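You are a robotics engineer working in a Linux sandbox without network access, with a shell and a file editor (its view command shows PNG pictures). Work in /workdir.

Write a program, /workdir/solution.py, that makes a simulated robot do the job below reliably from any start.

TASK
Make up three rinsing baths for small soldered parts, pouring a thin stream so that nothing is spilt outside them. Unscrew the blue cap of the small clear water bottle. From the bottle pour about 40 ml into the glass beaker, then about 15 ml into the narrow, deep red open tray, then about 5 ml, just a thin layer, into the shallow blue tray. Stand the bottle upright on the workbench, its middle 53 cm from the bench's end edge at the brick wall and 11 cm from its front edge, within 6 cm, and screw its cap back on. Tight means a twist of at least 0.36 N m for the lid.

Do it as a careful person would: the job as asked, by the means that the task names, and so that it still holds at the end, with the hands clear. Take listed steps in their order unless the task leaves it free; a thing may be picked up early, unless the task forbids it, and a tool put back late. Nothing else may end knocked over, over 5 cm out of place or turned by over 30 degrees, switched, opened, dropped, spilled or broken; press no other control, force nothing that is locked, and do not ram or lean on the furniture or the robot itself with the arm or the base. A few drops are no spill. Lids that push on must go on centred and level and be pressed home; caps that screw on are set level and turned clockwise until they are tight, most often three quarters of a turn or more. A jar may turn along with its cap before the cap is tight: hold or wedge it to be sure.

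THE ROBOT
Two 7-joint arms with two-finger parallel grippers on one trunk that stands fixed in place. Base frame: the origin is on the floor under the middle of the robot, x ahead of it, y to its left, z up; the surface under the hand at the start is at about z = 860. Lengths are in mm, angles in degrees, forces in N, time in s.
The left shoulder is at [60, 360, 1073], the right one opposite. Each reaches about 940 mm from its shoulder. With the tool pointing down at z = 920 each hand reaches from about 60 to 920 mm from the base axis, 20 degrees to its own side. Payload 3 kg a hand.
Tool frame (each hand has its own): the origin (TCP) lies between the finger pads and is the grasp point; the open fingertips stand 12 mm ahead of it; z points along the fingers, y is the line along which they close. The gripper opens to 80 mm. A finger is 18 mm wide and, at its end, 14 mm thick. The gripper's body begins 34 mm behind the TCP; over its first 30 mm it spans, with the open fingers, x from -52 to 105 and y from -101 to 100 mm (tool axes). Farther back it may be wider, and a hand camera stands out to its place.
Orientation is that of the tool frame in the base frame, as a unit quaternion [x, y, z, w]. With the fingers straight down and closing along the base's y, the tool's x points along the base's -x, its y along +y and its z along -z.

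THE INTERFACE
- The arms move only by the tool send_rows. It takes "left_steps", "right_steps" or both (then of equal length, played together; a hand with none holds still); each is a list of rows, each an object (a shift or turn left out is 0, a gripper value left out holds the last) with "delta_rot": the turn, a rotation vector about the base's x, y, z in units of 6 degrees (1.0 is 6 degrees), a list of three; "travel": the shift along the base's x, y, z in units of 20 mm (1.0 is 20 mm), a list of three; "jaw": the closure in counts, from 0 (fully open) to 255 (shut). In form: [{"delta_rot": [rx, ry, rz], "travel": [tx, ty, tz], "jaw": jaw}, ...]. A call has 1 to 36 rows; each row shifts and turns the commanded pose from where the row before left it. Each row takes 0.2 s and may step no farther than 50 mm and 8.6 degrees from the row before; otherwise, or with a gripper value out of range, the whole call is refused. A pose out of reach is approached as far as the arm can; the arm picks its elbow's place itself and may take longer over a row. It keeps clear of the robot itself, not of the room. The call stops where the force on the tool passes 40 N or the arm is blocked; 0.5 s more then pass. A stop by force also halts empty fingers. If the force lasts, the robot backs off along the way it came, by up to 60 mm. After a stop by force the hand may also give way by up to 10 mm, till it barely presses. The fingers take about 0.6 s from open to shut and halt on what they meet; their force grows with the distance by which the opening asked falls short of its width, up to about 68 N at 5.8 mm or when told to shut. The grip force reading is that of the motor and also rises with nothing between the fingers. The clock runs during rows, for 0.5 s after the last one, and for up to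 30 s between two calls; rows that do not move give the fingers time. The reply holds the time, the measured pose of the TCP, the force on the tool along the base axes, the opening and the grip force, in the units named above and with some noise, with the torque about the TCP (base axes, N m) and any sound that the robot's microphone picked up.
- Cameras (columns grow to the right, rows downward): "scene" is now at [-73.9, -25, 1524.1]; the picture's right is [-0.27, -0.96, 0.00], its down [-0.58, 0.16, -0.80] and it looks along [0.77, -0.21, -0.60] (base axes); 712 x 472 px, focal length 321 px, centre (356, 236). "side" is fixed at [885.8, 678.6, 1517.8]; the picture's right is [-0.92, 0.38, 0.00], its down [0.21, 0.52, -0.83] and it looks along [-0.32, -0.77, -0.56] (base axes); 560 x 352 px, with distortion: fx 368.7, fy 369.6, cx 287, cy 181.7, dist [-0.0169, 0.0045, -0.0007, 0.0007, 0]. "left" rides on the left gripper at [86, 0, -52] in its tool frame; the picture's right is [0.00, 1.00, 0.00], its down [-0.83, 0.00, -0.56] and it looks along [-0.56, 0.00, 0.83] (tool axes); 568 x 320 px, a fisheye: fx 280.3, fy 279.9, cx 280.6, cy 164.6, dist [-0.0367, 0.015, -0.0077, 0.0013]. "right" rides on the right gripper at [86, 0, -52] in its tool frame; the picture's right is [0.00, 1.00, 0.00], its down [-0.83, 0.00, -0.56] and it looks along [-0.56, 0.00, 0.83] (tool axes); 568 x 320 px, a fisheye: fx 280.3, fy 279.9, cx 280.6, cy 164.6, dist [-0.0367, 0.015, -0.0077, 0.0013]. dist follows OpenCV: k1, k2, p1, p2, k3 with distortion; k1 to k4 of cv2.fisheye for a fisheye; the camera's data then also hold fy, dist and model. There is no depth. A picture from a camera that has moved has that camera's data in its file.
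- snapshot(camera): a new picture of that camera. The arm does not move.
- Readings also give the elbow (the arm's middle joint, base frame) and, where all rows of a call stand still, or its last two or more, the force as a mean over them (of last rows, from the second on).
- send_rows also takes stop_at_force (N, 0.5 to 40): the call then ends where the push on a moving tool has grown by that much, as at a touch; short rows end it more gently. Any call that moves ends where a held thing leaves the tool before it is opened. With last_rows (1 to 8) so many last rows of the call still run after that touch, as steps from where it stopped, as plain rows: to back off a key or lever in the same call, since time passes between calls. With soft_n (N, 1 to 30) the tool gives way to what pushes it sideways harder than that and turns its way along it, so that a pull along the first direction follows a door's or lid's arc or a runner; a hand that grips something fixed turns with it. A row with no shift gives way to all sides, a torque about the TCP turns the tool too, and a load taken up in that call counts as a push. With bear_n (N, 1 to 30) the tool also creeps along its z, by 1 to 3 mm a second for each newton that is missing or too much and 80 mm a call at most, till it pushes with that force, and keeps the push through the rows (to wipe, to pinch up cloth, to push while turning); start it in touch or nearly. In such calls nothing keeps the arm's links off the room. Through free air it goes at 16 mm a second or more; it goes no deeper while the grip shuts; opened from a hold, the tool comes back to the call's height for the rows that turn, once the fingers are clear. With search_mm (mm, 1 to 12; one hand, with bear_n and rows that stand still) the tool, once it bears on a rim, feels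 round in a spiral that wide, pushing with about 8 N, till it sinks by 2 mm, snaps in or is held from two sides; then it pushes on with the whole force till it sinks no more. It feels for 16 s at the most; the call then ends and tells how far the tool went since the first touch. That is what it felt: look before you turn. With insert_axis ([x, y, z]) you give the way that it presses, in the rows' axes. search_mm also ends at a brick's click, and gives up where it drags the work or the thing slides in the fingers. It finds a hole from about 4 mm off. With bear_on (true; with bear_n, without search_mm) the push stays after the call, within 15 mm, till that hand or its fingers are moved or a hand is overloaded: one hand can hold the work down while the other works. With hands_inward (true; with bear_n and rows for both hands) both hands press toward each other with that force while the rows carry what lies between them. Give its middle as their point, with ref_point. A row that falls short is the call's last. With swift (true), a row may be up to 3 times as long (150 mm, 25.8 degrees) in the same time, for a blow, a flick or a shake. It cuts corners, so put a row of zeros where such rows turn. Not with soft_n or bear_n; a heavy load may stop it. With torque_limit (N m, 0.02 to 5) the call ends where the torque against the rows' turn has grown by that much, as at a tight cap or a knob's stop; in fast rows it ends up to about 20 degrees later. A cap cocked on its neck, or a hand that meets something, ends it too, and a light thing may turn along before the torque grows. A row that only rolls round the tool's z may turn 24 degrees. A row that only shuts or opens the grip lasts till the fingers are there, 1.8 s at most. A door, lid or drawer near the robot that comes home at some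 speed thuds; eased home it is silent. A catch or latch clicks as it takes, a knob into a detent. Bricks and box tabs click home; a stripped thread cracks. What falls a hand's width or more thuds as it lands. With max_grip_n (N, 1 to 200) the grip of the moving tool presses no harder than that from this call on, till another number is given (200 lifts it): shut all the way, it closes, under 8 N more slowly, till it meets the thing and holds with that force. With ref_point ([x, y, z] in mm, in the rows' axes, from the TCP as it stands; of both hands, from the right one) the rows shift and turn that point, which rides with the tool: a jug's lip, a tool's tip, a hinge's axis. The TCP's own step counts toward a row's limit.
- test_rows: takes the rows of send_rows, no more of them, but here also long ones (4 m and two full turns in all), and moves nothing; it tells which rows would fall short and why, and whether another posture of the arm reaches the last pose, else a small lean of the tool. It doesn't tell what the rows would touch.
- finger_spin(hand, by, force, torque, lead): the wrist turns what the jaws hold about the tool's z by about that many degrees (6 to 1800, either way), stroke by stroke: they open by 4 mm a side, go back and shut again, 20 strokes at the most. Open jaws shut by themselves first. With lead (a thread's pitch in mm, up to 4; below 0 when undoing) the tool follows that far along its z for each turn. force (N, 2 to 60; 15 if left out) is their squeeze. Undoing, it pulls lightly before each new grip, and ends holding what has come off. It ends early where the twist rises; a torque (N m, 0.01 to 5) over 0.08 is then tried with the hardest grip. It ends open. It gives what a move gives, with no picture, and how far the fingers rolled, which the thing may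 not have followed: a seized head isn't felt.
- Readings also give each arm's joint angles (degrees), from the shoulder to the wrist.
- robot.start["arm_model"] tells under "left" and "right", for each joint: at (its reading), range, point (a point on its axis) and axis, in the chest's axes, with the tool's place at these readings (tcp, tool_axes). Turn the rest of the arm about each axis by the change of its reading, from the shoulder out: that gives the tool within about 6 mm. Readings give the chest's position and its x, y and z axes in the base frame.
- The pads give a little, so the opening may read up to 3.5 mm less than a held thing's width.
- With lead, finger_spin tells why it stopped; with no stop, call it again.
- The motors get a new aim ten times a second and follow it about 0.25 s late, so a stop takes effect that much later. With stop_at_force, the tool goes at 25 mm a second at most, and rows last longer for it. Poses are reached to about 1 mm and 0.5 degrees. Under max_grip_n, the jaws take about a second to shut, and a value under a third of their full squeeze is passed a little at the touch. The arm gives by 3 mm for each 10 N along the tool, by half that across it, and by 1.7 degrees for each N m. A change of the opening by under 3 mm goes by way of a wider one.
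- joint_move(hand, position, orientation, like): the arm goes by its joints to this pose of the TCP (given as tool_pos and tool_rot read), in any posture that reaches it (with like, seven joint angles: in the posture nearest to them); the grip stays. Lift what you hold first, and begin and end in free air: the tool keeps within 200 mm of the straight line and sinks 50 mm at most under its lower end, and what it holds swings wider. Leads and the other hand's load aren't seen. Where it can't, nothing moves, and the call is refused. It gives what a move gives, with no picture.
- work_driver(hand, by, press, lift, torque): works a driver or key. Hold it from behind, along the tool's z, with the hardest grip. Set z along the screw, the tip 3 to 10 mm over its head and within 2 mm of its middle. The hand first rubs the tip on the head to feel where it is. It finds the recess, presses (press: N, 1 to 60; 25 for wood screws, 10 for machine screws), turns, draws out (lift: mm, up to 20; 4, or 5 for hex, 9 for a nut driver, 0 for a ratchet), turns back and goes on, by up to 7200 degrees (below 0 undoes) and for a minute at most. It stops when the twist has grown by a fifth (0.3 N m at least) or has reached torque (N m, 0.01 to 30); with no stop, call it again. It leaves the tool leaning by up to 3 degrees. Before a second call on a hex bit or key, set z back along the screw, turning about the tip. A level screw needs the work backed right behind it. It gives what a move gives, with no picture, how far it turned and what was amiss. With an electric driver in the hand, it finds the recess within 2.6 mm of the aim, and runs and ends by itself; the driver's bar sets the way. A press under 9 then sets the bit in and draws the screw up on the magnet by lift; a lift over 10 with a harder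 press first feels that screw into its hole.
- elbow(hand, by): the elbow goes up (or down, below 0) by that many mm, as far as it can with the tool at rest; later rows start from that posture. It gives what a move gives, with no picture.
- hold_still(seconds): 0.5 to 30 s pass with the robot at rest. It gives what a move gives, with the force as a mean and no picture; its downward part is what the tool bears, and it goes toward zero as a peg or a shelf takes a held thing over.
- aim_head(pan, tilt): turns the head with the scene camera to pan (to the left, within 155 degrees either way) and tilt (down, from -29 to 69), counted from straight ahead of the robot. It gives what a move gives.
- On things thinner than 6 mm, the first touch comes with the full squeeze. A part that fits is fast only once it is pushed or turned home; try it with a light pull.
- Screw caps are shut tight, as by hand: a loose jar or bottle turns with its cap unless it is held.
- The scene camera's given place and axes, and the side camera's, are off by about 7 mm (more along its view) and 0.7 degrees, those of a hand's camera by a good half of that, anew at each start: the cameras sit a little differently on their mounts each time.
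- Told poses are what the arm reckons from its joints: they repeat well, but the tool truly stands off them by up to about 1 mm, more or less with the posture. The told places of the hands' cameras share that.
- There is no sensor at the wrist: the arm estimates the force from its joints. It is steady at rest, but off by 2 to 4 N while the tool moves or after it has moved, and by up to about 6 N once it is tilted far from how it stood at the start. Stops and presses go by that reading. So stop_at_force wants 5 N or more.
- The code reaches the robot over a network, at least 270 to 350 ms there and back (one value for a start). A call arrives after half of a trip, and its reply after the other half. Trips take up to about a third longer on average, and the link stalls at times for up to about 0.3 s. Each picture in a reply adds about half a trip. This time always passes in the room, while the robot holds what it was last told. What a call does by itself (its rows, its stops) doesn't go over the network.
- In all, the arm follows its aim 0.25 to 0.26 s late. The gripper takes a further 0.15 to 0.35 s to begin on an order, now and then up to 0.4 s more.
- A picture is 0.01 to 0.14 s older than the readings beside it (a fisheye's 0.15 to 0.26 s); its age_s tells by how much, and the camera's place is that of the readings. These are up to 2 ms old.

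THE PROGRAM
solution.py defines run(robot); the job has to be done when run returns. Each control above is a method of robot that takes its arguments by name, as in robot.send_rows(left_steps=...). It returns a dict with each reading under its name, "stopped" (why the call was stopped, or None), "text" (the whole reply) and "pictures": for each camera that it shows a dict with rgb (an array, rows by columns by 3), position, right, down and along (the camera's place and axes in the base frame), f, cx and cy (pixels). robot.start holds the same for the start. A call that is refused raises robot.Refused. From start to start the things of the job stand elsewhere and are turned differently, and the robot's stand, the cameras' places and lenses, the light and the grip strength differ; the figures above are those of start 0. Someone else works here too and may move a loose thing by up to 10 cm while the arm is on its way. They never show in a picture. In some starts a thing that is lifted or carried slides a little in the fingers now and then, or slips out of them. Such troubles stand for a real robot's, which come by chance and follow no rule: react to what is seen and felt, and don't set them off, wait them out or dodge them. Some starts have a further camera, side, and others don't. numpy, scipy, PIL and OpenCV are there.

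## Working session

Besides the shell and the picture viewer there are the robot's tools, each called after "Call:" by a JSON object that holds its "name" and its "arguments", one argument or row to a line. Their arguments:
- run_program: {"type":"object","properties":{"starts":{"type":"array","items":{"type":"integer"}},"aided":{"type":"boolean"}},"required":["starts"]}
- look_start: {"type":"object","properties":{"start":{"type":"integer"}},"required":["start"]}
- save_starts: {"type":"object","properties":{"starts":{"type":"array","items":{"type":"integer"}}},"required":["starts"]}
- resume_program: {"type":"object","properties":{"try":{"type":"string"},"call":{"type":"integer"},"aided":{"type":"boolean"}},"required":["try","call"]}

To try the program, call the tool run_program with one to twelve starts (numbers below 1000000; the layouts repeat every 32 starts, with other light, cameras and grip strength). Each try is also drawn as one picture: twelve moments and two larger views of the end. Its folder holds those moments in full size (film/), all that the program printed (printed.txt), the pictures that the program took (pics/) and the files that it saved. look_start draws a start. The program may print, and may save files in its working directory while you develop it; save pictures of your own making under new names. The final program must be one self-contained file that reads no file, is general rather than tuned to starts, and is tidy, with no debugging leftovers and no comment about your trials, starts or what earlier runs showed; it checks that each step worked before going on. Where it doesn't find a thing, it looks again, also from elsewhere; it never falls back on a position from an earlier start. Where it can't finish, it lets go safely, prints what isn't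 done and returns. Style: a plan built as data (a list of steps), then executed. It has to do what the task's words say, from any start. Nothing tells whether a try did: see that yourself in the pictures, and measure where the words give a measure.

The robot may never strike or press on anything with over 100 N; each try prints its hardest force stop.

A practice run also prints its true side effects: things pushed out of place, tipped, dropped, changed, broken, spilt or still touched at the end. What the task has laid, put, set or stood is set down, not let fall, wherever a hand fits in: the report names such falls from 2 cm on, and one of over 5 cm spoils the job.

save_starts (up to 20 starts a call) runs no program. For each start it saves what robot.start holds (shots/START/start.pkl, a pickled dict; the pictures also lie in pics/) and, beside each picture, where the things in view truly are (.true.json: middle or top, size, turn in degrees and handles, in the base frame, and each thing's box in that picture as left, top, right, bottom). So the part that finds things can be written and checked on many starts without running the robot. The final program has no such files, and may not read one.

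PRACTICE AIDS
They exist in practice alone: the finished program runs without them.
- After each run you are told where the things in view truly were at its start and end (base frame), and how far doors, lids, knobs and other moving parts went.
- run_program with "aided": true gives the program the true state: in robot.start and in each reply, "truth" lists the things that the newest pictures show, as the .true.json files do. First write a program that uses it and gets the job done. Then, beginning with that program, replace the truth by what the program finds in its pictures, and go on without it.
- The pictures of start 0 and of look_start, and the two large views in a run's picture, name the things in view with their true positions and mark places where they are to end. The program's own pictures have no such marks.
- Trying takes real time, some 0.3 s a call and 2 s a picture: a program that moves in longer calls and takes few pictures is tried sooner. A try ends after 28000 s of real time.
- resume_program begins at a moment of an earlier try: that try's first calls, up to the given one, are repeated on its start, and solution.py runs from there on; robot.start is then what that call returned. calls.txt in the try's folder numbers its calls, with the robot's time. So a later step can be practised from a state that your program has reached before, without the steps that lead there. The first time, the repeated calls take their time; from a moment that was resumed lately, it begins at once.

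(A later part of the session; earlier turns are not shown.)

Call:
{"name": "run_program", "arguments": {
  "starts": [49,52,53,54,56,58,59,60,61,62,65]
}}

```text
start 49: the program ran to its end; ended at 409 s after 189 calls; force stops 0; side effects: none; picture: runs/035_start49/film.png
truly, at the start (base frame, mm): water bottle middle [684.0, -131.0, 934.0], turned -177.0 degrees; lab beaker middle [797.0, -106.0, 907.0], turned -86.0 degrees; small red tray middle [713.0, 151.0, 870.0], turned 79.0 degrees; blue load tray middle [793.0, -10.0, 864.0], turned 73.0 degrees; workbench right end top [780.0, -220.0, 860.0], turned -90.0 degrees; vice jaw middle [545.0, -420.0, 930.0], slid to 0.0 (shut 0.0, open 80.0); lid middle [684.0, -131.0, 1003.0], turned -177.0 degrees; vice screw bar middle [470.0, -420.0, 906.0], turned to 0.0 degrees (shut 0.0, open 200.0)
truly, at the end (base frame, mm): water bottle middle [700.0, -16.0, 934.0], turned -169.0 degrees; lab beaker middle [797.0, -106.0, 907.0], turned -86.0 degrees; small red tray middle [713.0, 151.0, 870.0], turned 79.0 degrees; blue load tray middle [793.0, -10.0, 864.0], turned 73.0 degrees; workbench right end top [780.0, -220.0, 860.0], turned -90.0 degrees; vice jaw middle [545.0, -420.0, 930.0], slid to 0.0 (shut 0.0, open 80.0); vice screw bar middle [470.0, -420.0, 906.0], turned to 0.0 degrees (shut 0.0, open 200.0)
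truly, parts that move: vice jaw slides from 0 (shut) to 80 (open) mm: 0 at the start, 0 to 0 on the way, 0 at the end; vice screw bar turns from 0 (shut) to 200 (open) degrees: 0 at the start, 0 to 0 on the way, 0 at the end; crane boom turns from 0 (shut) to 360 (open) degrees: -0 at the start, -0 to -0 on the way, -0 at the end; parts scale tare button slides from 0 (shut) to 2 (open) mm: -0 at the start, -0 to -0 on the way, -0 at the end; test button slides from 0 (shut) to 3 (open) mm: -0 at the start, -0 to -0 on the way, -0 at the end; hook down button slides from 0 (shut) to 3 (open) mm: -0 at the start, -0 to -0 on the way, -0 at the end; hook up button slides from 0 (shut) to 3 (open) mm: -0 at the start, -0 to -0 on the way, -0 at the end; crane hook turns from -100 (shut) to 100 (open) degrees: -0 at the start, -0 to -0 on the way, -0 at the end
11|22   search ('beaker',)
Could not pour 40 ml into the beaker: the right arm was stopped on its way: stopped in row 6 (right hand): the held thing left the tool; the commanded pose is now the measured one.
71|143   gauge 149.4 shift [-0.02, 0.09, -0.19]
79|167   pour 149.4-24.3 ready 0.0/3.5
82|172   gauge 123.5 shift [-0.03, 0.11, -0.28]
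90|194   pour 123.5-13.1 ready 1.6/1.6
93|199   gauge 110.6 shift [-0.04, 0.14, -0.29]
38.8 ml are in the beaker.
101|222   pour 110.6-13.3 ready 1.5/1.3
104|227   gauge 96.7 shift [-0.01, 0.16, 0.07]
112|247   pour 96.7-1.1 ready 1.9/1.3
115|251   gauge 95.8 shift [0.03, 0.2, 0.1]
14.9 ml are in the red tray.
123|272   pour 95.8-4.1 ready 1.7/1.4
127|278   gauge 92.3 shift [0.06, 0.26, 0.23]
135|297   pour 92.3-1.5 ready 0.9/1.3
138|302   gauge 91.2 shift [0.1, 0.31, 0.07]
4.6 ml are in the blue tray.
Done.
0:0/0s 1:11/22s 2:27/50s 3:42/87s 4:51/105s 4:57/119s 5:93/199s 6:115/251s 7:138/302s 8:156/329s 9:167/351s 10:182/394s end 189/408s real 1522s

start 52: the program ran to its end; ended at 596 s after 262 calls; force stops 0; side effects: none; picture: runs/035_start52/film.png
truly, at the start (base frame, mm): water bottle middle [642.0, -39.0, 934.0], turned 53.0 degrees; lab beaker middle [715.0, -413.0, 907.0], turned -58.0 degrees; small red tray middle [809.0, 235.0, 870.0], turned -127.0 degrees; blue load tray middle [734.0, -49.0, 864.0], turned -109.0 degrees; workbench right end top [730.0, -220.0, 860.0], turned -90.0 degrees; vice jaw middle [495.0, -420.0, 930.0], slid to 0.0 (shut 0.0, open 80.0); lid middle [642.0, -39.0, 1003.0], turned 53.0 degrees; vice screw bar middle [420.0, -420.0, 906.0], turned to 0.0 degrees (shut 0.0, open 200.0)
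truly, at the end (base frame, mm): water bottle middle [651.0, -11.0, 934.0], turned 43.0 degrees; lab beaker middle [715.0, -413.0, 907.0], turned -58.0 degrees; small red tray middle [809.0, 235.0, 870.0], turned -127.0 degrees; blue load tray middle [734.0, -49.0, 864.0], turned -108.0 degrees; workbench right end top [730.0, -220.0, 860.0], turned -90.0 degrees; vice jaw middle [495.0, -420.0, 930.0], slid to 0.0 (shut 0.0, open 80.0); vice screw bar middle [420.0, -420.0, 906.0], turned to 0.0 degrees (shut 0.0, open 200.0)
truly, parts that move: vice jaw slides from 0 (shut) to 80 (open) mm: 0 at the start, 0 to 0 on the way, 0 at the end; vice screw bar turns from 0 (shut) to 200 (open) degrees: 0 at the start, 0 to 0 on the way, 0 at the end; crane boom turns from 0 (shut) to 360 (open) degrees: -0 at the start, -0 to -0 on the way, -0 at the end; parts scale tare button slides from 0 (shut) to 2 (open) mm: -0 at the start, -0 to -0 on the way, -0 at the end; test button slides from 0 (shut) to 3 (open) mm: -0 at the start, -0 to -0 on the way, -0 at the end; hook down button slides from 0 (shut) to 3 (open) mm: -0 at the start, -0 to -0 on the way, -0 at the end; crane hook turns from -100 (shut) to 100 (open) degrees: -0 at the start, -0 to -0 on the way, -0 at the end; hoist line slides from -44 (shut) to 69 (open) mm: 0 at the start, 0 to 0 on the way, 0 at the end
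49|109   gauge 150.9 shift [-0.02, 0.03, -0.06]
57|135   pour 150.9-24.3 ready 0.0/3.5
60|141   gauge 125.2 shift [-0.01, 0.02, 0.08]
68|165   pour 125.2-13.2 ready 1.4/1.6
71|171   gauge 112.8 shift [0.24, 0.0, 0.78]
79|192   pour 112.8-2.0 ready 0.7/1.3
82|198   gauge 110.6 shift [0.27, -0.01, 0.75]
40.2 ml are in the beaker.
107|246   gauge 110.6 shift [-0.02, 0.05, 0.29]
115|274   pour 110.6-10.8 ready 0.0/3.5
118|279   gauge 99.1 shift [-0.09, 0.08, 0.4]
126|305   pour 99.1-3.3 ready 1.1/1.6
148|342   regrip ()
152|348   gauge 95.8 shift [-0.03, 0.0, -0.04]
14.9 ml are in the red tray.
162|374   pour 95.8-2.7 ready 0.0/3.5
165|378   gauge 93.3 shift [-0.05, 0.03, 0.12]
175|403   pour 93.3-2.1 ready -0.8/1.8
178|408   gauge 90.7 shift [-0.05, 0.04, 0.16]
5.1 ml are in the blue tray.
Could not set the cap on the bottle: the cap has slid in the fingers.
Done.
0:0/0s 1:10/19s 2:21/45s 3:36/83s 4:45/102s 5:82/198s 6:152/348s 7:178/408s 8:198/448s 7:219/495s 8:229/512s 9:242/538s 10:256/582s end 262/595s real 1946s

start 53: the program ran to its end; ended at 723 s after 360 calls; force stops 0; side effects: none; picture: runs/035_start53/film.png
truly, at the start (base frame, mm): water bottle middle [677.0, -223.0, 934.0], turned -135.0 degrees; lab beaker middle [818.0, -360.0, 907.0], turned -5.0 degrees; small red tray middle [713.0, 276.0, 870.0], turned 111.0 degrees; blue load tray middle [829.0, -39.0, 864.0], turned -171.0 degrees; workbench right end top [780.0, -170.0, 860.0], turned -90.0 degrees; lid middle [677.0, -223.0, 1003.0], turned -135.0 degrees; vice jaw middle [545.0, -370.0, 930.0], slid to 0.0 (shut 0.0, open 80.0); vice screw bar middle [470.0, -370.0, 906.0], turned to 0.0 degrees (shut 0.0, open 200.0)
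truly, at the end (base frame, mm): water bottle middle [695.0, 35.0, 934.0], turned -75.0 degrees; lab beaker middle [818.0, -360.0, 907.0], turned -5.0 degrees; small red tray middle [713.0, 276.0, 870.0], turned 111.0 degrees; blue load tray middle [829.0, -39.0, 864.0], turned -171.0 degrees; workbench right end top [780.0, -170.0, 860.0], turned -90.0 degrees; vice jaw middle [545.0, -370.0, 930.0], slid to 0.0 (shut 0.0, open 80.0); vice screw bar middle [470.0, -370.0, 906.0], turned to 0.0 degrees (shut 0.0, open 200.0)
truly, parts that move: vice jaw slides from 0 (shut) to 80 (open) mm: 0 at the start, 0 to 0 on the way, 0 at the end; vice screw bar turns from 0 (shut) to 200 (open) degrees: 0 at the start, 0 to 0 on the way, 0 at the end; crane boom turns from 0 (shut) to 360 (open) degrees: -0 at the start, -0 to -0 on the way, -0 at the end; parts scale tare button slides from 0 (shut) to 2 (open) mm: -0 at the start, -0 to -0 on the way, -0 at the end; test button slides from 0 (shut) to 3 (open) mm: -0 at the start, -0 to -0 on the way, -0 at the end; hook down button slides from 0 (shut) to 3 (open) mm: -0 at the start, -0 to -0 on the way, -0 at the end; hook up button slides from 0 (shut) to 3 (open) mm: -0 at the start, -0 to -0 on the way, -0 at the end; speed dial turns from -60 (shut) to 60 (open) degrees: -0 at the start, -0 to -0 on the way, -0 at the end
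13|25   search ('beaker',)
89|161   regrip ()
111|194   regrip ()
115|200   gauge 154.6 shift [0.01, -0.0, -0.1]
123|224   pour 154.6-24.3 ready 0.0/3.5
126|229   gauge 132.6 shift [-0.02, -0.01, 0.02]
134|251   pour 132.6-16.6 ready -2.4/1.6
137|256   gauge 117.0 shift [-0.08, -0.02, 0.2]
145|276   pour 117.0-2.4 ready -3.2/1.3
149|283   gauge 115.3 shift [-0.11, -0.03, 0.2]
39.3 ml are in the beaker.
191|356   regrip ()
195|362   gauge 115.3 shift [0.13, -0.72, 0.42]
205|388   pour 115.3-10.8 ready 0.0/3.5
208|393   gauge 102.7 shift [0.13, -0.64, 0.35]
218|416   pour 102.7-2.4 ready 2.6/1.6
221|421   gauge 101.0 shift [0.16, -0.59, 0.46]
14.3 ml are in the red tray.
231|447   pour 101.0-4.1 ready 1.4/1.5
234|452   gauge 97.0 shift [0.19, -0.51, 0.42]
261|498   regrip ()
266|506   gauge 97.0 shift [-0.04, -0.3, 0.33]
276|531   pour 97.0-0.5 ready 0.0/3.5
279|536   gauge 97.3 shift [-0.04, -0.27, 0.28]
289|561   pour 97.3-1.1 ready -4.2/2.3
293|567   gauge 97.2 shift [-0.02, -0.24, 0.32]
303|593   pour 97.2-1.1 ready -7.0/1.8
306|597   gauge 96.4 shift [0.01, -0.26, 0.45]
4.6 ml are in the blue tray.
Done.
0:0/0s 1:13/25s 2:43/74s 3:58/110s 4:67/127s 5:149/283s 6:221/421s 7:306/597s 8:326/637s 9:340/667s 10:354/710s end 360/722s real 2230s

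start 54: the program ran to its end; ended at 506 s after 229 calls; force stops 0; side effects: none; picture: runs/035_start54/film.png
truly, at the start (base frame, mm): water bottle middle [630.0, -69.0, 934.0], turned -157.0 degrees; lab beaker middle [645.0, -200.0, 907.0], turned -23.0 degrees; small red tray middle [678.0, 343.0, 870.0], turned -140.0 degrees; blue load tray middle [832.0, 40.0, 864.0], turned -5.0 degrees; workbench right end top [730.0, -170.0, 860.0], turned -90.0 degrees; lid middle [630.0, -69.0, 1003.0], turned -157.0 degrees; vice jaw middle [494.0, -370.0, 930.0], slid to 0.0 (shut 0.0, open 80.0); vice screw bar middle [420.0, -370.0, 906.0], turned to 0.0 degrees (shut 0.0, open 200.0); parts scale tare button middle [829.0, -265.0, 879.0], slid to -0.0 (shut 0.0, open 2.0)
truly, at the end (base frame, mm): water bottle middle [648.0, 34.0, 934.0], turned -134.0 degrees; lab beaker middle [645.0, -200.0, 907.0], turned -23.0 degrees; small red tray middle [678.0, 343.0, 870.0], turned -140.0 degrees; blue load tray middle [832.0, 40.0, 864.0], turned -5.0 degrees; workbench right end top [730.0, -170.0, 860.0], turned -90.0 degrees; vice jaw middle [494.0, -370.0, 930.0], slid to 0.0 (shut 0.0, open 80.0); vice screw bar middle [420.0, -370.0, 906.0], turned to 0.0 degrees (shut 0.0, open 200.0)
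truly, parts that move: vice jaw slides from 0 (shut) to 80 (open) mm: 0 at the start, 0 to 0 on the way, 0 at the end; vice screw bar turns from 0 (shut) to 200 (open) degrees: 0 at the start, 0 to 0 on the way, 0 at the end; parts scale tare button slides from 0 (shut) to 2 (open) mm: -0 at the start, -0 to -0 on the way, -0 at the end; crane boom turns from 0 (shut) to 360 (open) degrees: -0 at the start, -0 to -0 on the way, -0 at the end; test button slides from 0 (shut) to 3 (open) mm: -0 at the start, -0 to -0 on the way, -0 at the end; hook down button slides from 0 (shut) to 3 (open) mm: -0 at the start, -0 to -0 on the way, -0 at the end; hook up button slides from 0 (shut) to 3 (open) mm: -0 at the start, -0 to -0 on the way, -0 at the end; swing right button slides from 0 (shut) to 3 (open) mm: -0 at the start, -0 to -0 on the way, -0 at the end
45|100   gauge 150.7 shift [-0.03, 0.11, 0.25]
53|124   pour 150.7-24.3 ready 0.0/3.5
56|129   gauge 127.4 shift [-0.04, 0.09, 0.27]
64|151   pour 127.4-15.4 ready -1.0/1.6
67|156   gauge 114.2 shift [-0.07, 0.04, 0.19]
75|176   pour 114.2-3.5 ready -2.8/1.3
78|181   gauge 110.3 shift [-0.07, 0.03, 0.26]
40.5 ml are in the beaker.
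103|230   gauge 110.3 shift [-0.02, 0.01, -0.15]
111|253   pour 110.3-10.8 ready 0.0/3.5
114|257   gauge 100.0 shift [-0.04, 0.06, -0.11]
122|278   pour 100.0-4.2 ready -0.7/1.6
125|283   gauge 95.4 shift [0.12, 0.21, 0.34]
14.9 ml are in the red tray.
137|314   pour 95.4-4.1 ready -0.1/1.4
141|320   gauge 91.3 shift [0.18, 0.2, 0.43]
153|350   pour 91.3-1.0 ready -0.2/1.3
174|382   regrip ()
178|388   gauge 90.8 shift [-0.03, -0.01, -0.22]
4.5 ml are in the blue tray.
Done.
0:0/0s 1:9/16s 2:19/38s 3:34/76s 4:41/93s 5:78/181s 6:125/283s 7:178/388s 8:198/426s 9:209/449s 10:223/492s end 229/505s real 1710s

start 56: the program ran to its end; ended at 491 s after 231 calls; force stops 0; side effects: none; picture: runs/035_start56/film.png
truly, at the start (base frame, mm): water bottle middle [672.0, -7.0, 934.0], turned 21.0 degrees; lab beaker middle [794.0, -229.0, 907.0], turned 163.0 degrees; small red tray middle [706.0, 289.0, 870.0], turned -144.0 degrees; blue load tray middle [805.0, -7.0, 864.0], turned 58.0 degrees; workbench right end top [780.0, -170.0, 860.0], turned -90.0 degrees; lid middle [672.0, -7.0, 1003.0], turned 21.0 degrees; vice jaw middle [544.0, -370.0, 930.0], slid to 0.0 (shut 0.0, open 80.0); vice screw bar middle [470.0, -370.0, 906.0], turned to 0.0 degrees (shut 0.0, open 200.0)
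truly, at the end (base frame, mm): water bottle middle [697.0, 28.0, 934.0], turned 22.0 degrees; lab beaker middle [794.0, -229.0, 907.0], turned 163.0 degrees; small red tray middle [706.0, 289.0, 870.0], turned -144.0 degrees; blue load tray middle [805.0, -7.0, 864.0], turned 58.0 degrees; workbench right end top [780.0, -170.0, 860.0], turned -90.0 degrees; vice jaw middle [544.0, -370.0, 930.0], slid to 0.0 (shut 0.0, open 80.0); vice screw bar middle [470.0, -370.0, 906.0], turned to 0.0 degrees (shut 0.0, open 200.0)
truly, parts that move: vice jaw slides from 0 (shut) to 80 (open) mm: 0 at the start, 0 to 0 on the way, 0 at the end; vice screw bar turns from 0 (shut) to 200 (open) degrees: 0 at the start, 0 to 0 on the way, 0 at the end; crane boom turns from 0 (shut) to 360 (open) degrees: -0 at the start, -0 to -0 on the way, -0 at the end; parts scale tare button slides from 0 (shut) to 2 (open) mm: -0 at the start, -0 to -0 on the way, -0 at the end; test button slides from 0 (shut) to 3 (open) mm: -0 at the start, -0 to -0 on the way, -0 at the end; hook down button slides from 0 (shut) to 3 (open) mm: -0 at the start, -0 to -0 on the way, -0 at the end; hook up button slides from 0 (shut) to 3 (open) mm: -0 at the start, -0 to -0 on the way, -0 at the end; swing right button slides from 0 (shut) to 3 (open) mm: -0 at the start, -0 to -0 on the way, -0 at the end
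45|96   gauge 148.6 shift [0.03, -0.09, -0.18]
53|120   pour 148.6-24.3 ready 0.0/3.5
56|124   gauge 121.8 shift [0.02, -0.12, -0.33]
64|145   pour 121.8-12.2 ready 2.7/1.6
67|150   gauge 107.4 shift [0.02, -0.2, 0.24]
41.2 ml are in the beaker.
92|197   gauge 107.4 shift [-0.01, 0.03, 0.13]
102|223   pour 107.4-10.8 ready 0.0/3.5
105|227   gauge 94.1 shift [0.21, 0.08, 0.56]
113|247   pour 94.1-1.8 ready 3.6/1.6
116|252   gauge 91.8 shift [0.23, 0.08, 0.66]
15.6 ml are in the red tray.
126|277   pour 91.8-4.1 ready 4.8/1.5
148|310   regrip ()
152|316   gauge 87.7 shift [-0.02, 0.08, 0.27]
162|340   pour 87.7-0.5 ready 0.0/3.5
165|345   gauge 88.2 shift [-0.02, 0.09, -0.03]
175|369   pour 88.2-1.1 ready -4.8/2.4
178|374   gauge 86.0 shift [-0.0, 0.15, 0.04]
5.7 ml are in the blue tray.
Done.
0:0/0s 1:9/16s 2:20/40s 3:35/75s 4:41/90s 5:67/150s 6:116/252s 7:178/374s 8:198/411s 9:211/436s 10:225/478s end 231/491s real 1722s

start 58: the program ran to its end; ended at 419 s after 180 calls; force stops 0; side effects: none; picture: runs/035_start58/film.png
truly, at the start (base frame, mm): water bottle middle [662.0, -104.0, 934.0], turned -106.0 degrees; lab beaker middle [738.0, -264.0, 907.0], turned 30.0 degrees; small red tray middle [646.0, 171.0, 870.0], turned 171.0 degrees; blue load tray middle [765.0, 116.0, 864.0], turned 143.0 degrees; workbench right end top [730.0, -170.0, 860.0], turned -90.0 degrees; lid middle [662.0, -104.0, 1003.0], turned -106.0 degrees; vice jaw middle [494.0, -370.0, 930.0], slid to 0.0 (shut 0.0, open 80.0); parts scale tare button middle [829.0, -265.0, 879.0], slid to -0.0 (shut 0.0, open 2.0); vice screw bar middle [420.0, -370.0, 906.0], turned to 0.0 degrees (shut 0.0, open 200.0); parts scale middle [915.0, -210.0, 869.0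], turned -90.0 degrees; test button middle [885.0, -72.0, 884.0], slid to -0.0 (shut 0.0, open 3.0)
truly, at the end (base frame, mm): water bottle middle [645.0, 37.0, 934.0], turned -103.0 degrees; lab beaker middle [738.0, -264.0, 907.0], turned 30.0 degrees; small red tray middle [646.0, 171.0, 870.0], turned 171.0 degrees; blue load tray middle [765.0, 116.0, 864.0], turned 143.0 degrees; workbench right end top [730.0, -170.0, 860.0], turned -90.0 degrees; vice jaw middle [494.0, -370.0, 930.0], slid to 0.0 (shut 0.0, open 80.0); vice screw bar middle [420.0, -370.0, 906.0], turned to 0.0 degrees (shut 0.0, open 200.0)
truly, parts that move: vice jaw slides from 0 (shut) to 80 (open) mm: 0 at the start, 0 to 0 on the way, 0 at the end; parts scale tare button slides from 0 (shut) to 2 (open) mm: -0 at the start, -0 to -0 on the way, -0 at the end; vice screw bar turns from 0 (shut) to 200 (open) degrees: 0 at the start, 0 to 0 on the way, 0 at the end; test button slides from 0 (shut) to 3 (open) mm: -0 at the start, -0 to -0 on the way, -0 at the end; crane boom turns from 0 (shut) to 360 (open) degrees: -0 at the start, -0 to -0 on the way, -0 at the end; hook down button slides from 0 (shut) to 3 (open) mm: -0 at the start, -0 to -0 on the way, -0 at the end
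51|105   gauge 151.6 shift [0.0, 0.01, -0.41]
59|129   pour 151.6-24.3 ready 0.0/3.5
62|134   gauge 128.9 shift [-0.02, -0.05, -0.78]
70|159   pour 128.9-15.9 ready -1.7/1.6
73|163   gauge 113.6 shift [-0.02, -0.06, -0.3]
81|184   pour 113.6-2.0 ready -2.2/1.3
84|189   gauge 110.0 shift [-0.04, -0.04, -0.17]
41.6 ml are in the beaker.
92|217   pour 110.0-13.3 ready 0.3/1.4
95|221   gauge 97.8 shift [-0.08, -0.1, -0.22]
103|246   pour 97.8-2.8 ready -0.4/1.3
107|253   gauge 94.7 shift [-0.11, -0.1, -0.04]
15.3 ml are in the red tray.
115|278   pour 94.7-4.2 ready -0.1/1.3
118|282   gauge 91.5 shift [-0.15, -0.17, -0.12]
126|306   pour 91.5-1.7 ready -1.2/1.3
130|312   gauge 89.2 shift [-0.15, -0.09, 0.38]
5.5 ml are in the blue tray.
Done.
0:0/0s 1:9/16s 2:25/47s 3:40/84s 4:47/99s 5:84/189s 6:107/253s 7:130/312s 8:148/339s 9:159/361s 10:173/403s end 180/418s real 1588s

start 59: the program ran to its end; ended at 449 s after 193 calls; force stops 0; side effects: none; picture: runs/035_start59/film.png
truly, at the start (base frame, mm): water bottle middle [797.0, 35.0, 934.0], turned 118.0 degrees; lab beaker middle [685.0, -125.0, 907.0], turned 102.0 degrees; small red tray middle [779.0, 316.0, 870.0], turned -129.0 degrees; blue load tray middle [796.0, 156.0, 864.0], turned 33.0 degrees; workbench right end top [780.0, -120.0, 860.0], turned -90.0 degrees; vice jaw middle [545.0, -320.0, 930.0], slid to 0.0 (shut 0.0, open 80.0); vice screw bar middle [470.0, -320.0, 906.0], turned to 0.0 degrees (shut 0.0, open 200.0); lid middle [797.0, 35.0, 1003.0], turned 118.0 degrees
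truly, at the end (base frame, mm): water bottle middle [699.0, 88.0, 934.0], turned 116.0 degrees; lab beaker middle [685.0, -125.0, 907.0], turned 102.0 degrees; small red tray middle [779.0, 316.0, 870.0], turned -129.0 degrees; blue load tray middle [796.0, 156.0, 864.0], turned 33.0 degrees; workbench right end top [780.0, -120.0, 860.0], turned -90.0 degrees; vice jaw middle [545.0, -320.0, 930.0], slid to 0.0 (shut 0.0, open 80.0); vice screw bar middle [470.0, -320.0, 906.0], turned to 0.0 degrees (shut 0.0, open 200.0)
truly, parts that move: vice jaw slides from 0 (shut) to 80 (open) mm: 0 at the start, 0 to 0 on the way, 0 at the end; vice screw bar turns from 0 (shut) to 200 (open) degrees: 0 at the start, 0 to 0 on the way, 0 at the end; crane boom turns from 0 (shut) to 360 (open) degrees: -0 at the start, -0 to -0 on the way, -0 at the end; parts scale tare button slides from 0 (shut) to 2 (open) mm: -0 at the start, -0 to -0 on the way, -0 at the end; test button slides from 0 (shut) to 3 (open) mm: -0 at the start, -0 to -0 on the way, -0 at the end; hook down button slides from 0 (shut) to 3 (open) mm: -0 at the start, -0 to -0 on the way, -0 at the end; hook up button slides from 0 (shut) to 3 (open) mm: -0 at the start, -0 to -0 on the way, -0 at the end; crane hook turns from -100 (shut) to 100 (open) degrees: -0 at the start, -0 to -0 on the way, -0 at the end
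56|121   gauge 149.4 shift [-0.03, 0.03, -0.14]
64|145   pour 149.4-24.3 ready 0.0/3.5
67|150   gauge 123.7 shift [-0.06, -0.01, -0.01]
75|173   pour 123.7-13.2 ready 1.5/1.6
78|178   gauge 109.6 shift [-0.09, -0.05, 0.06]
39.8 ml are in the beaker.
102|225   gauge 109.6 shift [-0.01, 0.02, -0.1]
112|258   pour 109.6-10.8 ready 0.0/3.5
115|262   gauge 98.3 shift [-0.06, 0.05, -0.01]
125|292   pour 98.3-3.4 ready 0.8/1.6
128|297   gauge 95.2 shift [-0.1, 0.07, 0.11]
14.4 ml are in the red tray.
138|322   pour 95.2-4.1 ready 0.4/1.4
141|327   gauge 90.8 shift [-0.11, 0.09, 0.18]
4.4 ml are in the blue tray.
Done.
0:0/0s 1:12/23s 2:28/56s 3:43/95s 4:52/113s 5:78/178s 6:128/297s 7:141/327s 8:162/367s 9:173/391s 10:187/435s end 193/448s real 1553s

start 60: the program ran to its end; ended at 523 s after 238 calls; force stops 0; side effects: none; picture: runs/035_start60/film.png
truly, at the start (base frame, mm): water bottle middle [663.0, 94.0, 934.0], turned 159.0 degrees; lab beaker middle [628.0, -181.0, 907.0], turned -38.0 degrees; small red tray middle [709.0, 439.0, 870.0], turned 180.0 degrees; blue load tray middle [743.0, 77.0, 864.0], turned -100.0 degrees; workbench right end top [730.0, -120.0, 860.0], turned -90.0 degrees; vice jaw middle [495.0, -320.0, 930.0], slid to 0.0 (shut 0.0, open 80.0); vice screw bar middle [420.0, -320.0, 906.0], turned to 0.0 degrees (shut 0.0, open 200.0); lid middle [663.0, 94.0, 1003.0], turned 159.0 degrees
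truly, at the end (base frame, mm): water bottle middle [648.0, 82.0, 934.0], turned 169.0 degrees; lab beaker middle [628.0, -181.0, 907.0], turned -38.0 degrees; small red tray middle [709.0, 439.0, 870.0], turned 180.0 degrees; blue load tray middle [743.0, 77.0, 864.0], turned -100.0 degrees; workbench right end top [730.0, -120.0, 860.0], turned -90.0 degrees; vice jaw middle [495.0, -320.0, 930.0], slid to 0.0 (shut 0.0, open 80.0); vice screw bar middle [420.0, -320.0, 906.0], turned to 0.0 degrees (shut 0.0, open 200.0)
truly, parts that move: vice jaw slides from 0 (shut) to 80 (open) mm: 0 at the start, 0 to 0 on the way, 0 at the end; vice screw bar turns from 0 (shut) to 200 (open) degrees: 0 at the start, 0 to 0 on the way, 0 at the end; crane boom turns from 0 (shut) to 360 (open) degrees: -0 at the start, -0 to -0 on the way, -0 at the end; parts scale tare button slides from 0 (shut) to 2 (open) mm: -0 at the start, -0 to -0 on the way, -0 at the end; test button slides from 0 (shut) to 3 (open) mm: -0 at the start, -0 to -0 on the way, -0 at the end; crane hook turns from -100 (shut) to 100 (open) degrees: -0 at the start, -0 to -0 on the way, -0 at the end; hoist line turns from -80 (shut) to 80 (open) degrees: -0 at the start, -0 to -0 on the way, -0 at the end; hoist line slides from -15 (shut) to 24 (open) mm: 0 at the start, 0 to 0 on the way, 0 at the end
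45|97   gauge 149.3 shift [0.06, -0.15, -0.18]
53|121   pour 149.3-24.3 ready 0.0/3.5
56|126   gauge 124.0 shift [0.1, -0.18, 0.02]
64|149   pour 124.0-13.6 ready 1.0/1.6
67|153   gauge 108.5 shift [0.12, -0.2, 0.04]
40.8 ml are in the beaker.
92|201   gauge 108.5 shift [-0.01, 0.03, -0.2]
100|224   pour 108.5-10.8 ready 0.0/3.5
103|230   gauge 97.5 shift [0.03, 0.02, 0.12]
111|251   pour 97.5-3.7 ready 0.3/1.6
114|257   gauge 94.6 shift [0.08, 0.01, 0.17]
139|302   regrip ()
Could not pour 15 ml into the red tray: the left arm was stopped on its way: stopped in row 6 (left hand): the held thing left the tool; the commanded pose is now the measured one.
161|342   gauge 94.6 shift [-0.02, -0.06, 0.05]
169|363   pour 94.6-0.9 ready 0.0/3.5
172|369   gauge 93.8 shift [0.04, -0.34, 0.15]
14.7 ml are in the red tray.
180|390   pour 93.8-3.6 ready -0.7/2.2
183|394   gauge 89.1 shift [-0.0, -0.41, 0.27]
4.7 ml are in the blue tray.
Done.
0:0/0s 1:9/16s 2:20/39s 3:35/75s 4:41/90s 5:67/153s 5:146/317s 6:172/369s 7:183/394s 8:204/434s 9:218/466s 10:232/509s end 238/522s real 1687s

start 61: the program ran to its end; ended at 412 s after 189 calls; force stops 0; side effects: none; picture: runs/035_start61/film.png
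truly, at the start (base frame, mm): water bottle middle [712.0, -278.0, 934.0], turned -120.0 degrees; lab beaker middle [818.0, -162.0, 907.0], turned -40.0 degrees; small red tray middle [724.0, 119.0, 870.0], turned -47.0 degrees; blue load tray middle [860.0, -36.0, 864.0], turned 43.0 degrees; workbench right end top [830.0, -220.0, 860.0], turned -90.0 degrees; lid middle [712.0, -278.0, 1003.0], turned -120.0 degrees; vice jaw middle [595.0, -420.0, 930.0], slid to 0.0 (shut 0.0, open 80.0); vice screw bar middle [520.0, -420.0, 906.0], turned to 0.0 degrees (shut 0.0, open 200.0)
truly, at the end (base frame, mm): water bottle middle [713.0, -21.0, 934.0], turned -80.0 degrees; lab beaker middle [818.0, -162.0, 907.0], turned -40.0 degrees; small red tray middle [724.0, 119.0, 870.0], turned -47.0 degrees; blue load tray middle [860.0, -36.0, 864.0], turned 43.0 degrees; workbench right end top [830.0, -220.0, 860.0], turned -90.0 degrees; vice screw bar middle [520.0, -420.0, 906.0], turned to 0.0 degrees (shut 0.0, open 200.0); vice jaw middle [595.0, -420.0, 930.0], slid to 0.0 (shut 0.0, open 80.0)
truly, parts that move: vice jaw slides from 0 (shut) to 80 (open) mm: 0 at the start, 0 to 0 on the way, 0 at the end; vice screw bar turns from 0 (shut) to 200 (open) degrees: 0 at the start, 0 to 0 on the way, 0 at the end; crane boom turns from 0 (shut) to 360 (open) degrees: -0 at the start, -0 to -0 on the way, -0 at the end; parts scale tare button slides from 0 (shut) to 2 (open) mm: -0 at the start, -0 to -0 on the way, -0 at the end; test button slides from 0 (shut) to 3 (open) mm: -0 at the start, -0 to -0 on the way, -0 at the end; hook down button slides from 0 (shut) to 3 (open) mm: -0 at the start, -0 to -0 on the way, -0 at the end; crane hook turns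 from -100 (shut) to 100 (open) degrees: -0 at the start, -0 to -0 on the way, -0 at the end; hoist line slides from -44 (shut) to 69 (open) mm: 0 at the start, 0 to 0 on the way, 0 at the end
50|102   gauge 148.6 shift [-0.02, -0.1, -0.04]
58|126   pour 148.6-24.3 ready 0.0/3.5
61|130   gauge 119.5 shift [-0.06, 0.01, -0.42]
69|151   pour 119.5-10.2 ready 5.1/1.6
72|156   gauge 109.1 shift [0.06, 0.05, 0.19]
39.5 ml are in the beaker.
80|182   pour 109.1-13.3 ready 5.3/1.3
84|188   gauge 96.0 shift [0.04, 0.07, 0.2]
94|215   pour 96.0-1.9 ready 5.1/1.3
97|220   gauge 94.1 shift [0.04, 0.02, 0.32]
15.0 ml are in the red tray.
107|244   pour 94.1-4.2 ready 5.1/1.3
110|248   gauge 91.6 shift [0.17, 0.02, 0.17]
120|271   pour 91.6-2.2 ready 3.2/1.3
124|278   gauge 89.9 shift [0.27, -0.01, 0.38]
134|301   pour 89.9-0.7 ready 2.6/1.3
137|305   gauge 89.2 shift [0.36, -0.1, 0.72]
4.9 ml are in the blue tray.
Done.
0:0/0s 1:9/16s 2:25/46s 3:40/82s 4:46/95s 5:72/156s 6:97/220s 7:137/305s 8:156/333s 9:167/355s 10:182/398s end 189/411s real 1657s

start 62: the program ran to its end; ended at 365 s after 163 calls; force stops 0; side effects: none; picture: runs/035_start62/film.png
truly, at the start (base frame, mm): water bottle middle [695.0, -93.0, 934.0], turned -101.0 degrees; lab beaker middle [721.0, -211.0, 907.0], turned -122.0 degrees; small red tray middle [629.0, 146.0, 870.0], turned 87.0 degrees; blue load tray middle [753.0, 7.0, 864.0], turned 47.0 degrees; workbench right end top [730.0, -170.0, 860.0], turned -90.0 degrees; vice jaw middle [494.0, -370.0, 930.0], slid to 0.0 (shut 0.0, open 80.0); lid middle [695.0, -93.0, 1003.0], turned -101.0 degrees; vice screw bar middle [420.0, -370.0, 906.0], turned to 0.0 degrees (shut 0.0, open 200.0)
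truly, at the end (base frame, mm): water bottle middle [619.0, 35.0, 934.0], turned -75.0 degrees; lab beaker middle [721.0, -211.0, 907.0], turned -122.0 degrees; small red tray middle [629.0, 146.0, 870.0], turned 87.0 degrees; blue load tray middle [753.0, 7.0, 864.0], turned 47.0 degrees; workbench right end top [730.0, -170.0, 860.0], turned -90.0 degrees; vice jaw middle [494.0, -370.0, 930.0], slid to 0.0 (shut 0.0, open 80.0); vice screw bar middle [420.0, -370.0, 906.0], turned to 0.0 degrees (shut 0.0, open 200.0)
truly, parts that move: vice jaw slides from 0 (shut) to 80 (open) mm: 0 at the start, 0 to 0 on the way, 0 at the end; vice screw bar turns from 0 (shut) to 200 (open) degrees: 0 at the start, 0 to 0 on the way, 0 at the end; crane boom turns from 0 (shut) to 360 (open) degrees: -0 at the start, -0 to -0 on the way, -0 at the end; parts scale tare button slides from 0 (shut) to 2 (open) mm: -0 at the start, -0 to -0 on the way, -0 at the end; test button slides from 0 (shut) to 3 (open) mm: -0 at the start, -0 to -0 on the way, -0 at the end; hook down button slides from 0 (shut) to 3 (open) mm: -0 at the start, -0 to -0 on the way, -0 at the end
54|113   gauge 150.7 shift [0.01, 0.09, 0.0]
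62|137   pour 150.7-24.3 ready 0.0/3.5
65|142   gauge 127.6 shift [-0.07, 0.03, 0.25]
73|165   pour 127.6-15.6 ready -1.3/1.6
76|170   gauge 111.4 shift [-0.17, 0.04, 0.29]
39.3 ml are in the beaker.
84|193   pour 111.4-13.3 ready -0.8/1.3
87|198   gauge 97.0 shift [-0.23, 0.03, -0.05]
14.3 ml are in the red tray.
95|219   pour 97.0-4.2 ready -0.1/1.3
99|226   gauge 92.8 shift [-0.32, 0.03, 0.12]
107|246   pour 92.8-0.8 ready -0.0/1.3
110|251   gauge 92.7 shift [-0.39, 0.02, -0.03]
4.3 ml are in the blue tray.
Done.
0:0/0s 1:10/18s 2:26/51s 3:41/88s 4:50/106s 5:76/170s 6:87/198s 7:110/251s 8:129/282s 9:142/307s 10:156/349s end 163/364s real 1432s

start 65: the program ran to its end; ended at 227 s after 126 calls; force stops 0; side effects: none; picture: runs/035_start65/film.png
truly, at the start (base frame, mm): water bottle middle [752.0, -8.0, 934.0], turned -142.0 degrees; lab beaker middle [765.0, -139.0, 907.0], turned 60.0 degrees; small red tray middle [839.0, 395.0, 870.0], turned -115.0 degrees; blue load tray middle [754.0, 121.0, 864.0], turned 80.0 degrees; workbench right end top [830.0, -170.0, 860.0], turned -90.0 degrees; lid middle [752.0, -8.0, 1003.0], turned -142.0 degrees; vice jaw middle [594.0, -370.0, 930.0], slid to 0.0 (shut 0.0, open 80.0); vice screw bar middle [520.0, -370.0, 906.0], turned to 0.0 degrees (shut 0.0, open 200.0); parts scale tare button middle [929.0, -265.0, 879.0], slid to -0.0 (shut 0.0, open 2.0)
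truly, at the end (base frame, mm): water bottle middle [752.0, -8.0, 934.0], turned -142.0 degrees; lab beaker middle [765.0, -139.0, 907.0], turned 60.0 degrees; small red tray middle [839.0, 395.0, 870.0], turned -115.0 degrees; blue load tray middle [754.0, 121.0, 864.0], turned 80.0 degrees; workbench right end top [830.0, -170.0, 860.0], turned -90.0 degrees; vice screw bar middle [520.0, -370.0, 906.0], turned to 0.0 degrees (shut 0.0, open 200.0); vice jaw middle [594.0, -370.0, 930.0], slid to 0.0 (shut 0.0, open 80.0)
truly, parts that move: vice jaw slides from 0 (shut) to 80 (open) mm: 0 at the start, 0 to 0 on the way, 0 at the end; vice screw bar turns from 0 (shut) to 200 (open) degrees: 0 at the start, 0 to 0 on the way, 0 at the end; parts scale tare button slides from 0 (shut) to 2 (open) mm: -0 at the start, -0 to -0 on the way, -0 at the end; crane boom turns from 0 (shut) to 360 (open) degrees: -0 at the start, -0 to -0 on the way, -0 at the end; test button slides from 0 (shut) to 3 (open) mm: -0 at the start, -0 to -0 on the way, -0 at the end
Could not take hold of the bottle: the bottle could not be taken.
Could not take hold of the bottle: the bottle could not be taken.
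Could not take hold of the bottle: the bottle could not be taken.
Could not take hold of the bottle: the bottle could not be taken.
Could not take hold of the bottle: the bottle could not be taken.
Not done: take hold of the bottle; unscrew the cap; lay the cap aside; pour 40 ml into the beaker; pour 15 ml into the red tray; pour 5 ml into the blue tray; stand the bottle at its place; set the cap on the bottle; screw the cap tight; let go and clear the hands.
0:0/0s 1:9/15s 1:33/62s 1:56/102s 1:79/143s 1:102/184s end 126/226s real 447s
```

```bash
cd /workdir; grep -vE "find_thing \('[a-z ]*', None" runs/035_start65/log.txt | cut -c1-150 | sed -n 1,75p
```

```text
   0    0.0 STEP 0 find the bench and the things on it
   0    0.0   find_bench ([644.2, -490.0], 0.33)
   1    2.2 l 7  [495.1, 409.4, 1049.6] F [0.3, 0.6, 0.1] M [0.02, 0.12, -0.08] w 80.0 0.1 J [-1.0, -18.0, -5.0, 141.0, -2.0, 57.0, -5.0]  
   2    2.2 snapshot left 
   3    5.2 l 9  [690.7, 229.4, 1130.0] F [0.8, 0.3, -0.3] M [-0.02, 0.08, -0.15] w 80.0 0.0 J [8.0, 16.0, 5.0, 89.0, -1.0, 75.0, 12.0]  
   4    5.2 snapshot left 
   4    5.2   find_mount [6.3, 1.0, 0.4, -0.0]
   5   10.3 l 14  [430.0, 459.8, 1229.0] F [0.8, -0.1, -0.4] M [0.27, -0.1, -0.05] w 80.0 0.0 J [2.0, -33.0, -13.0, 126.0, -7.0, 86.0, -98.0]  
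   6   12.7 r 8  [498.0, -61.0, 1049.8] F [0.4, -0.8, 0.0] M [0.21, -0.06, -0.07] w 80.0 0.0 J [20.0, -2.0, 14.0, 124.0, 0.0, 58.0, 34.0]  
   7   12.7 snapshot right 
   8   15.7 r 8  [692.5, -190.1, 1129.1] F [0.6, 1.2, -0.5] M [-0.11, 0.04, -0.04] w 80.0 0.0 J [10.0, 18.0, 6.0, 86.0, -2.0, 76.0, 16.0]  
   9   15.7 snapshot right 
   9   15.7   find_mount [-1.3, -2.5, -2.6, -0.3]
   9   15.7   find_bench ([640.5, -487.6], 0.03)
   9   15.7   find_thing ('beaker', ([763.3, -124.5], 0, 8.3))
   9   15.7   find_thing ('red tray', ([837.9, 400.9], -25, 3.7))
   9   15.7   find_thing ('blue tray', ([753.7, 126.8], 83, 3.6))
   9   15.7   find_thing ('bottle', ([750.7, 0.8], -1, 3.7))
   9   15.7   find_thing ('red tray', ([836.6, 400.6], -25, 4.9))
   9   15.7   find_thing ('beaker', ([766.3, -126.5], 0, 4.6))
   9   15.7   find_thing ('red tray', ([838.5, 399.9], -23, 2.7))
   9   15.7   find_thing ('blue tray', ([754.9, 125.3], 81, 2.3))
   9   15.7   find_thing ('bottle', ([752.4, 0.1], 1, 2.8))
   9   15.7   find_thing ('beaker', ([765.3, -138.5], 0, 1.7))
   9   15.7   find_thing ('red tray', ([841.7, 397.5], -29, 7.5))
   9   15.7   find_thing ('blue tray', ([755.1, 121.1], 81, 3.7))
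   9   15.7   find_thing ('bottle', ([752.4, -8.3], 24, 2.5))
   9   15.7   find_thing ('red tray', ([841.4, 394.6], -23, 9.1))
   9   15.7   find_thing ('beaker', ([765.3, -137.5], 0, 1.3))
   9   15.7   find_thing ('red tray', ([842.1, 398.2], -31, 7.8))
   9   15.7   find_thing ('blue tray', ([755.5, 122.3], 82, 3.7))
   9   15.7   find_thing ('bottle', ([752.6, -9.3], -2, 2.3))
   9   15.7 bench [640.5, -487.6] 0.0 {'beaker': ([765.3, -137.5], 0, 1.3), 'red tray': ([838.5, 399.9], -23, 2.7), 'blue tray': ([754.9, 125.3], 81, 
   9   15.7 STEP 1 take hold of the bottle
  10   26.6 r 28  [658.1, -13.8, 1074.8] F [-0.5, 2.0, 4.1] M [0.07, 0.25, -0.68] w 80.0 0.1 J [31.0, 14.0, 6.0, 120.0, -136.0, 55.0, -32.0]  
  11   26.6 snapshot right 
  11   26.6   find_thing ('beaker', ([766.3, -136.5], 0, 2.8))
  11   26.6   find_thing ('red tray', ([843.2, 399.4], -23, 5.5))
  11   26.6   find_thing ('bottle', ([753.4, -7.8], -6, 1.4))
  12   29.3 r 5  [659.0, -9.9, 965.4] F [-1.1, 1.9, 2.2] M [0.1, 0.09, -0.76] w 80.0 0.0 J [32.0, 27.0, 6.0, 119.0, -139.0, 65.0, -24.0]  
  13   29.3 snapshot right 
  13   29.3   find_thing ('beaker', ([766.3, -136.5], 0, 2.4))
  13   29.3   find_thing ('red tray', ([843.3, 399.2], -22, 7.0))
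  13   29.3   find_thing ('bottle', ([661.4, 36.5], -2, 1.4))
  14   32.5 r 7  [566.5, 32.9, 1075.7] F [-1.4, 2.8, 3.2] M [0.16, 0.16, -0.86] w 80.0 0.0 J [37.0, 9.0, 12.0, 128.0, -126.0, 63.0, -35.0]  
  15   32.5 snapshot right 
  15   32.5   find_thing ('beaker', ([766.3, -135.5], 0, 3.3))
  15   32.5   find_thing ('red tray', ([843.2, 398.4], -22, 5.5))
  15   32.5   find_thing ('blue tray', ([757.1, 122.6], 80, 2.6))
  15   32.5   find_thing ('bottle', ([752.0, -7.1], -1, 2.7))
  16   35.4 r 5  [657.1, -10.0, 1075.3] F [-1.1, 1.7, 2.9] M [0.04, 0.25, -0.78] w 80.0 0.0 J [31.0, 14.0, 7.0, 120.0, -135.0, 55.0, -32.0]  
  17   35.4 snapshot right 
  17   35.4   find_thing ('beaker', ([766.3, -135.5], 0, 2.4))
  17   35.4   find_thing ('red tray', ([842.8, 399.5], -20, 5.4))
  17   35.4   find_thing ('bottle', ([753.4, -7.7], 0, 1.4))
  18   38.1 r 5  [658.9, -10.7, 964.9] F [-1.0, 1.5, 2.7] M [0.03, 0.2, -0.62] w 80.0 0.0 J [32.0, 27.0, 7.0, 119.0, -140.0, 65.0, -24.0]  
  19   38.1 snapshot right 
  19   38.1   find_thing ('beaker', ([766.3, -136.5], 0, 2.1))
  19   38.1   find_thing ('red tray', ([843.4, 399.4], -22, 7.0))
  19   38.1   find_thing ('bottle', ([661.3, 35.9], -1, 1.4))
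  20   41.5 r 8  [573.8, 71.5, 1075.0] F [0.6, 1.5, 1.3] M [0.16, -0.16, -0.65] w 80.0 0.0 J [44.0, 24.0, 15.0, 109.0, -101.0, 86.0, -48.0]  
  21   41.5 snapshot right 
  21   41.5   find_thing ('beaker', ([768.3, -137.5], 0, 3.3))
  21   41.5   find_thing ('red tray', ([844.5, 397.9], -23, 4.7))
  21   41.5   find_thing ('bottle', ([754.4, -9.1], 8, 2.9))
  22   44.3 r 5  [660.2, -11.6, 1075.5] F [-1.2, 3.7, 3.5] M [-0.12, 0.37, -0.9] w 80.0 0.1 J [31.0, 15.0, 6.0, 119.0, -135.0, 55.0, -32.0]  
  23   44.3 snapshot right 
  23   44.3   find_thing ('beaker', ([765.3, -135.5], 0, 3.1))
  23   44.3   find_thing ('red tray', ([843.0, 398.8], -23, 5.4))
  23   44.3   find_thing ('bottle', ([753.3, -7.9], 2, 1.4))
  24   47.0 r 5  [658.5, -10.4, 965.3] F [-2.0, 2.4, 2.8] M [0.08, 0.28, -0.66] w 80.0 0.1 J [32.0, 27.0, 6.0, 119.0, -139.0, 65.0, -24.0]  
  25   47.0 snapshot right 
  25   47.0   find_thing ('beaker', ([766.3, -136.5], 0, 2.0))
  25   47.0   find_thing ('red tray', ([843.6, 399.2], -22, 7.1))
  25   47.0   find_thing ('bottle', ([661.4, 35.9], -1, 1.4))
```

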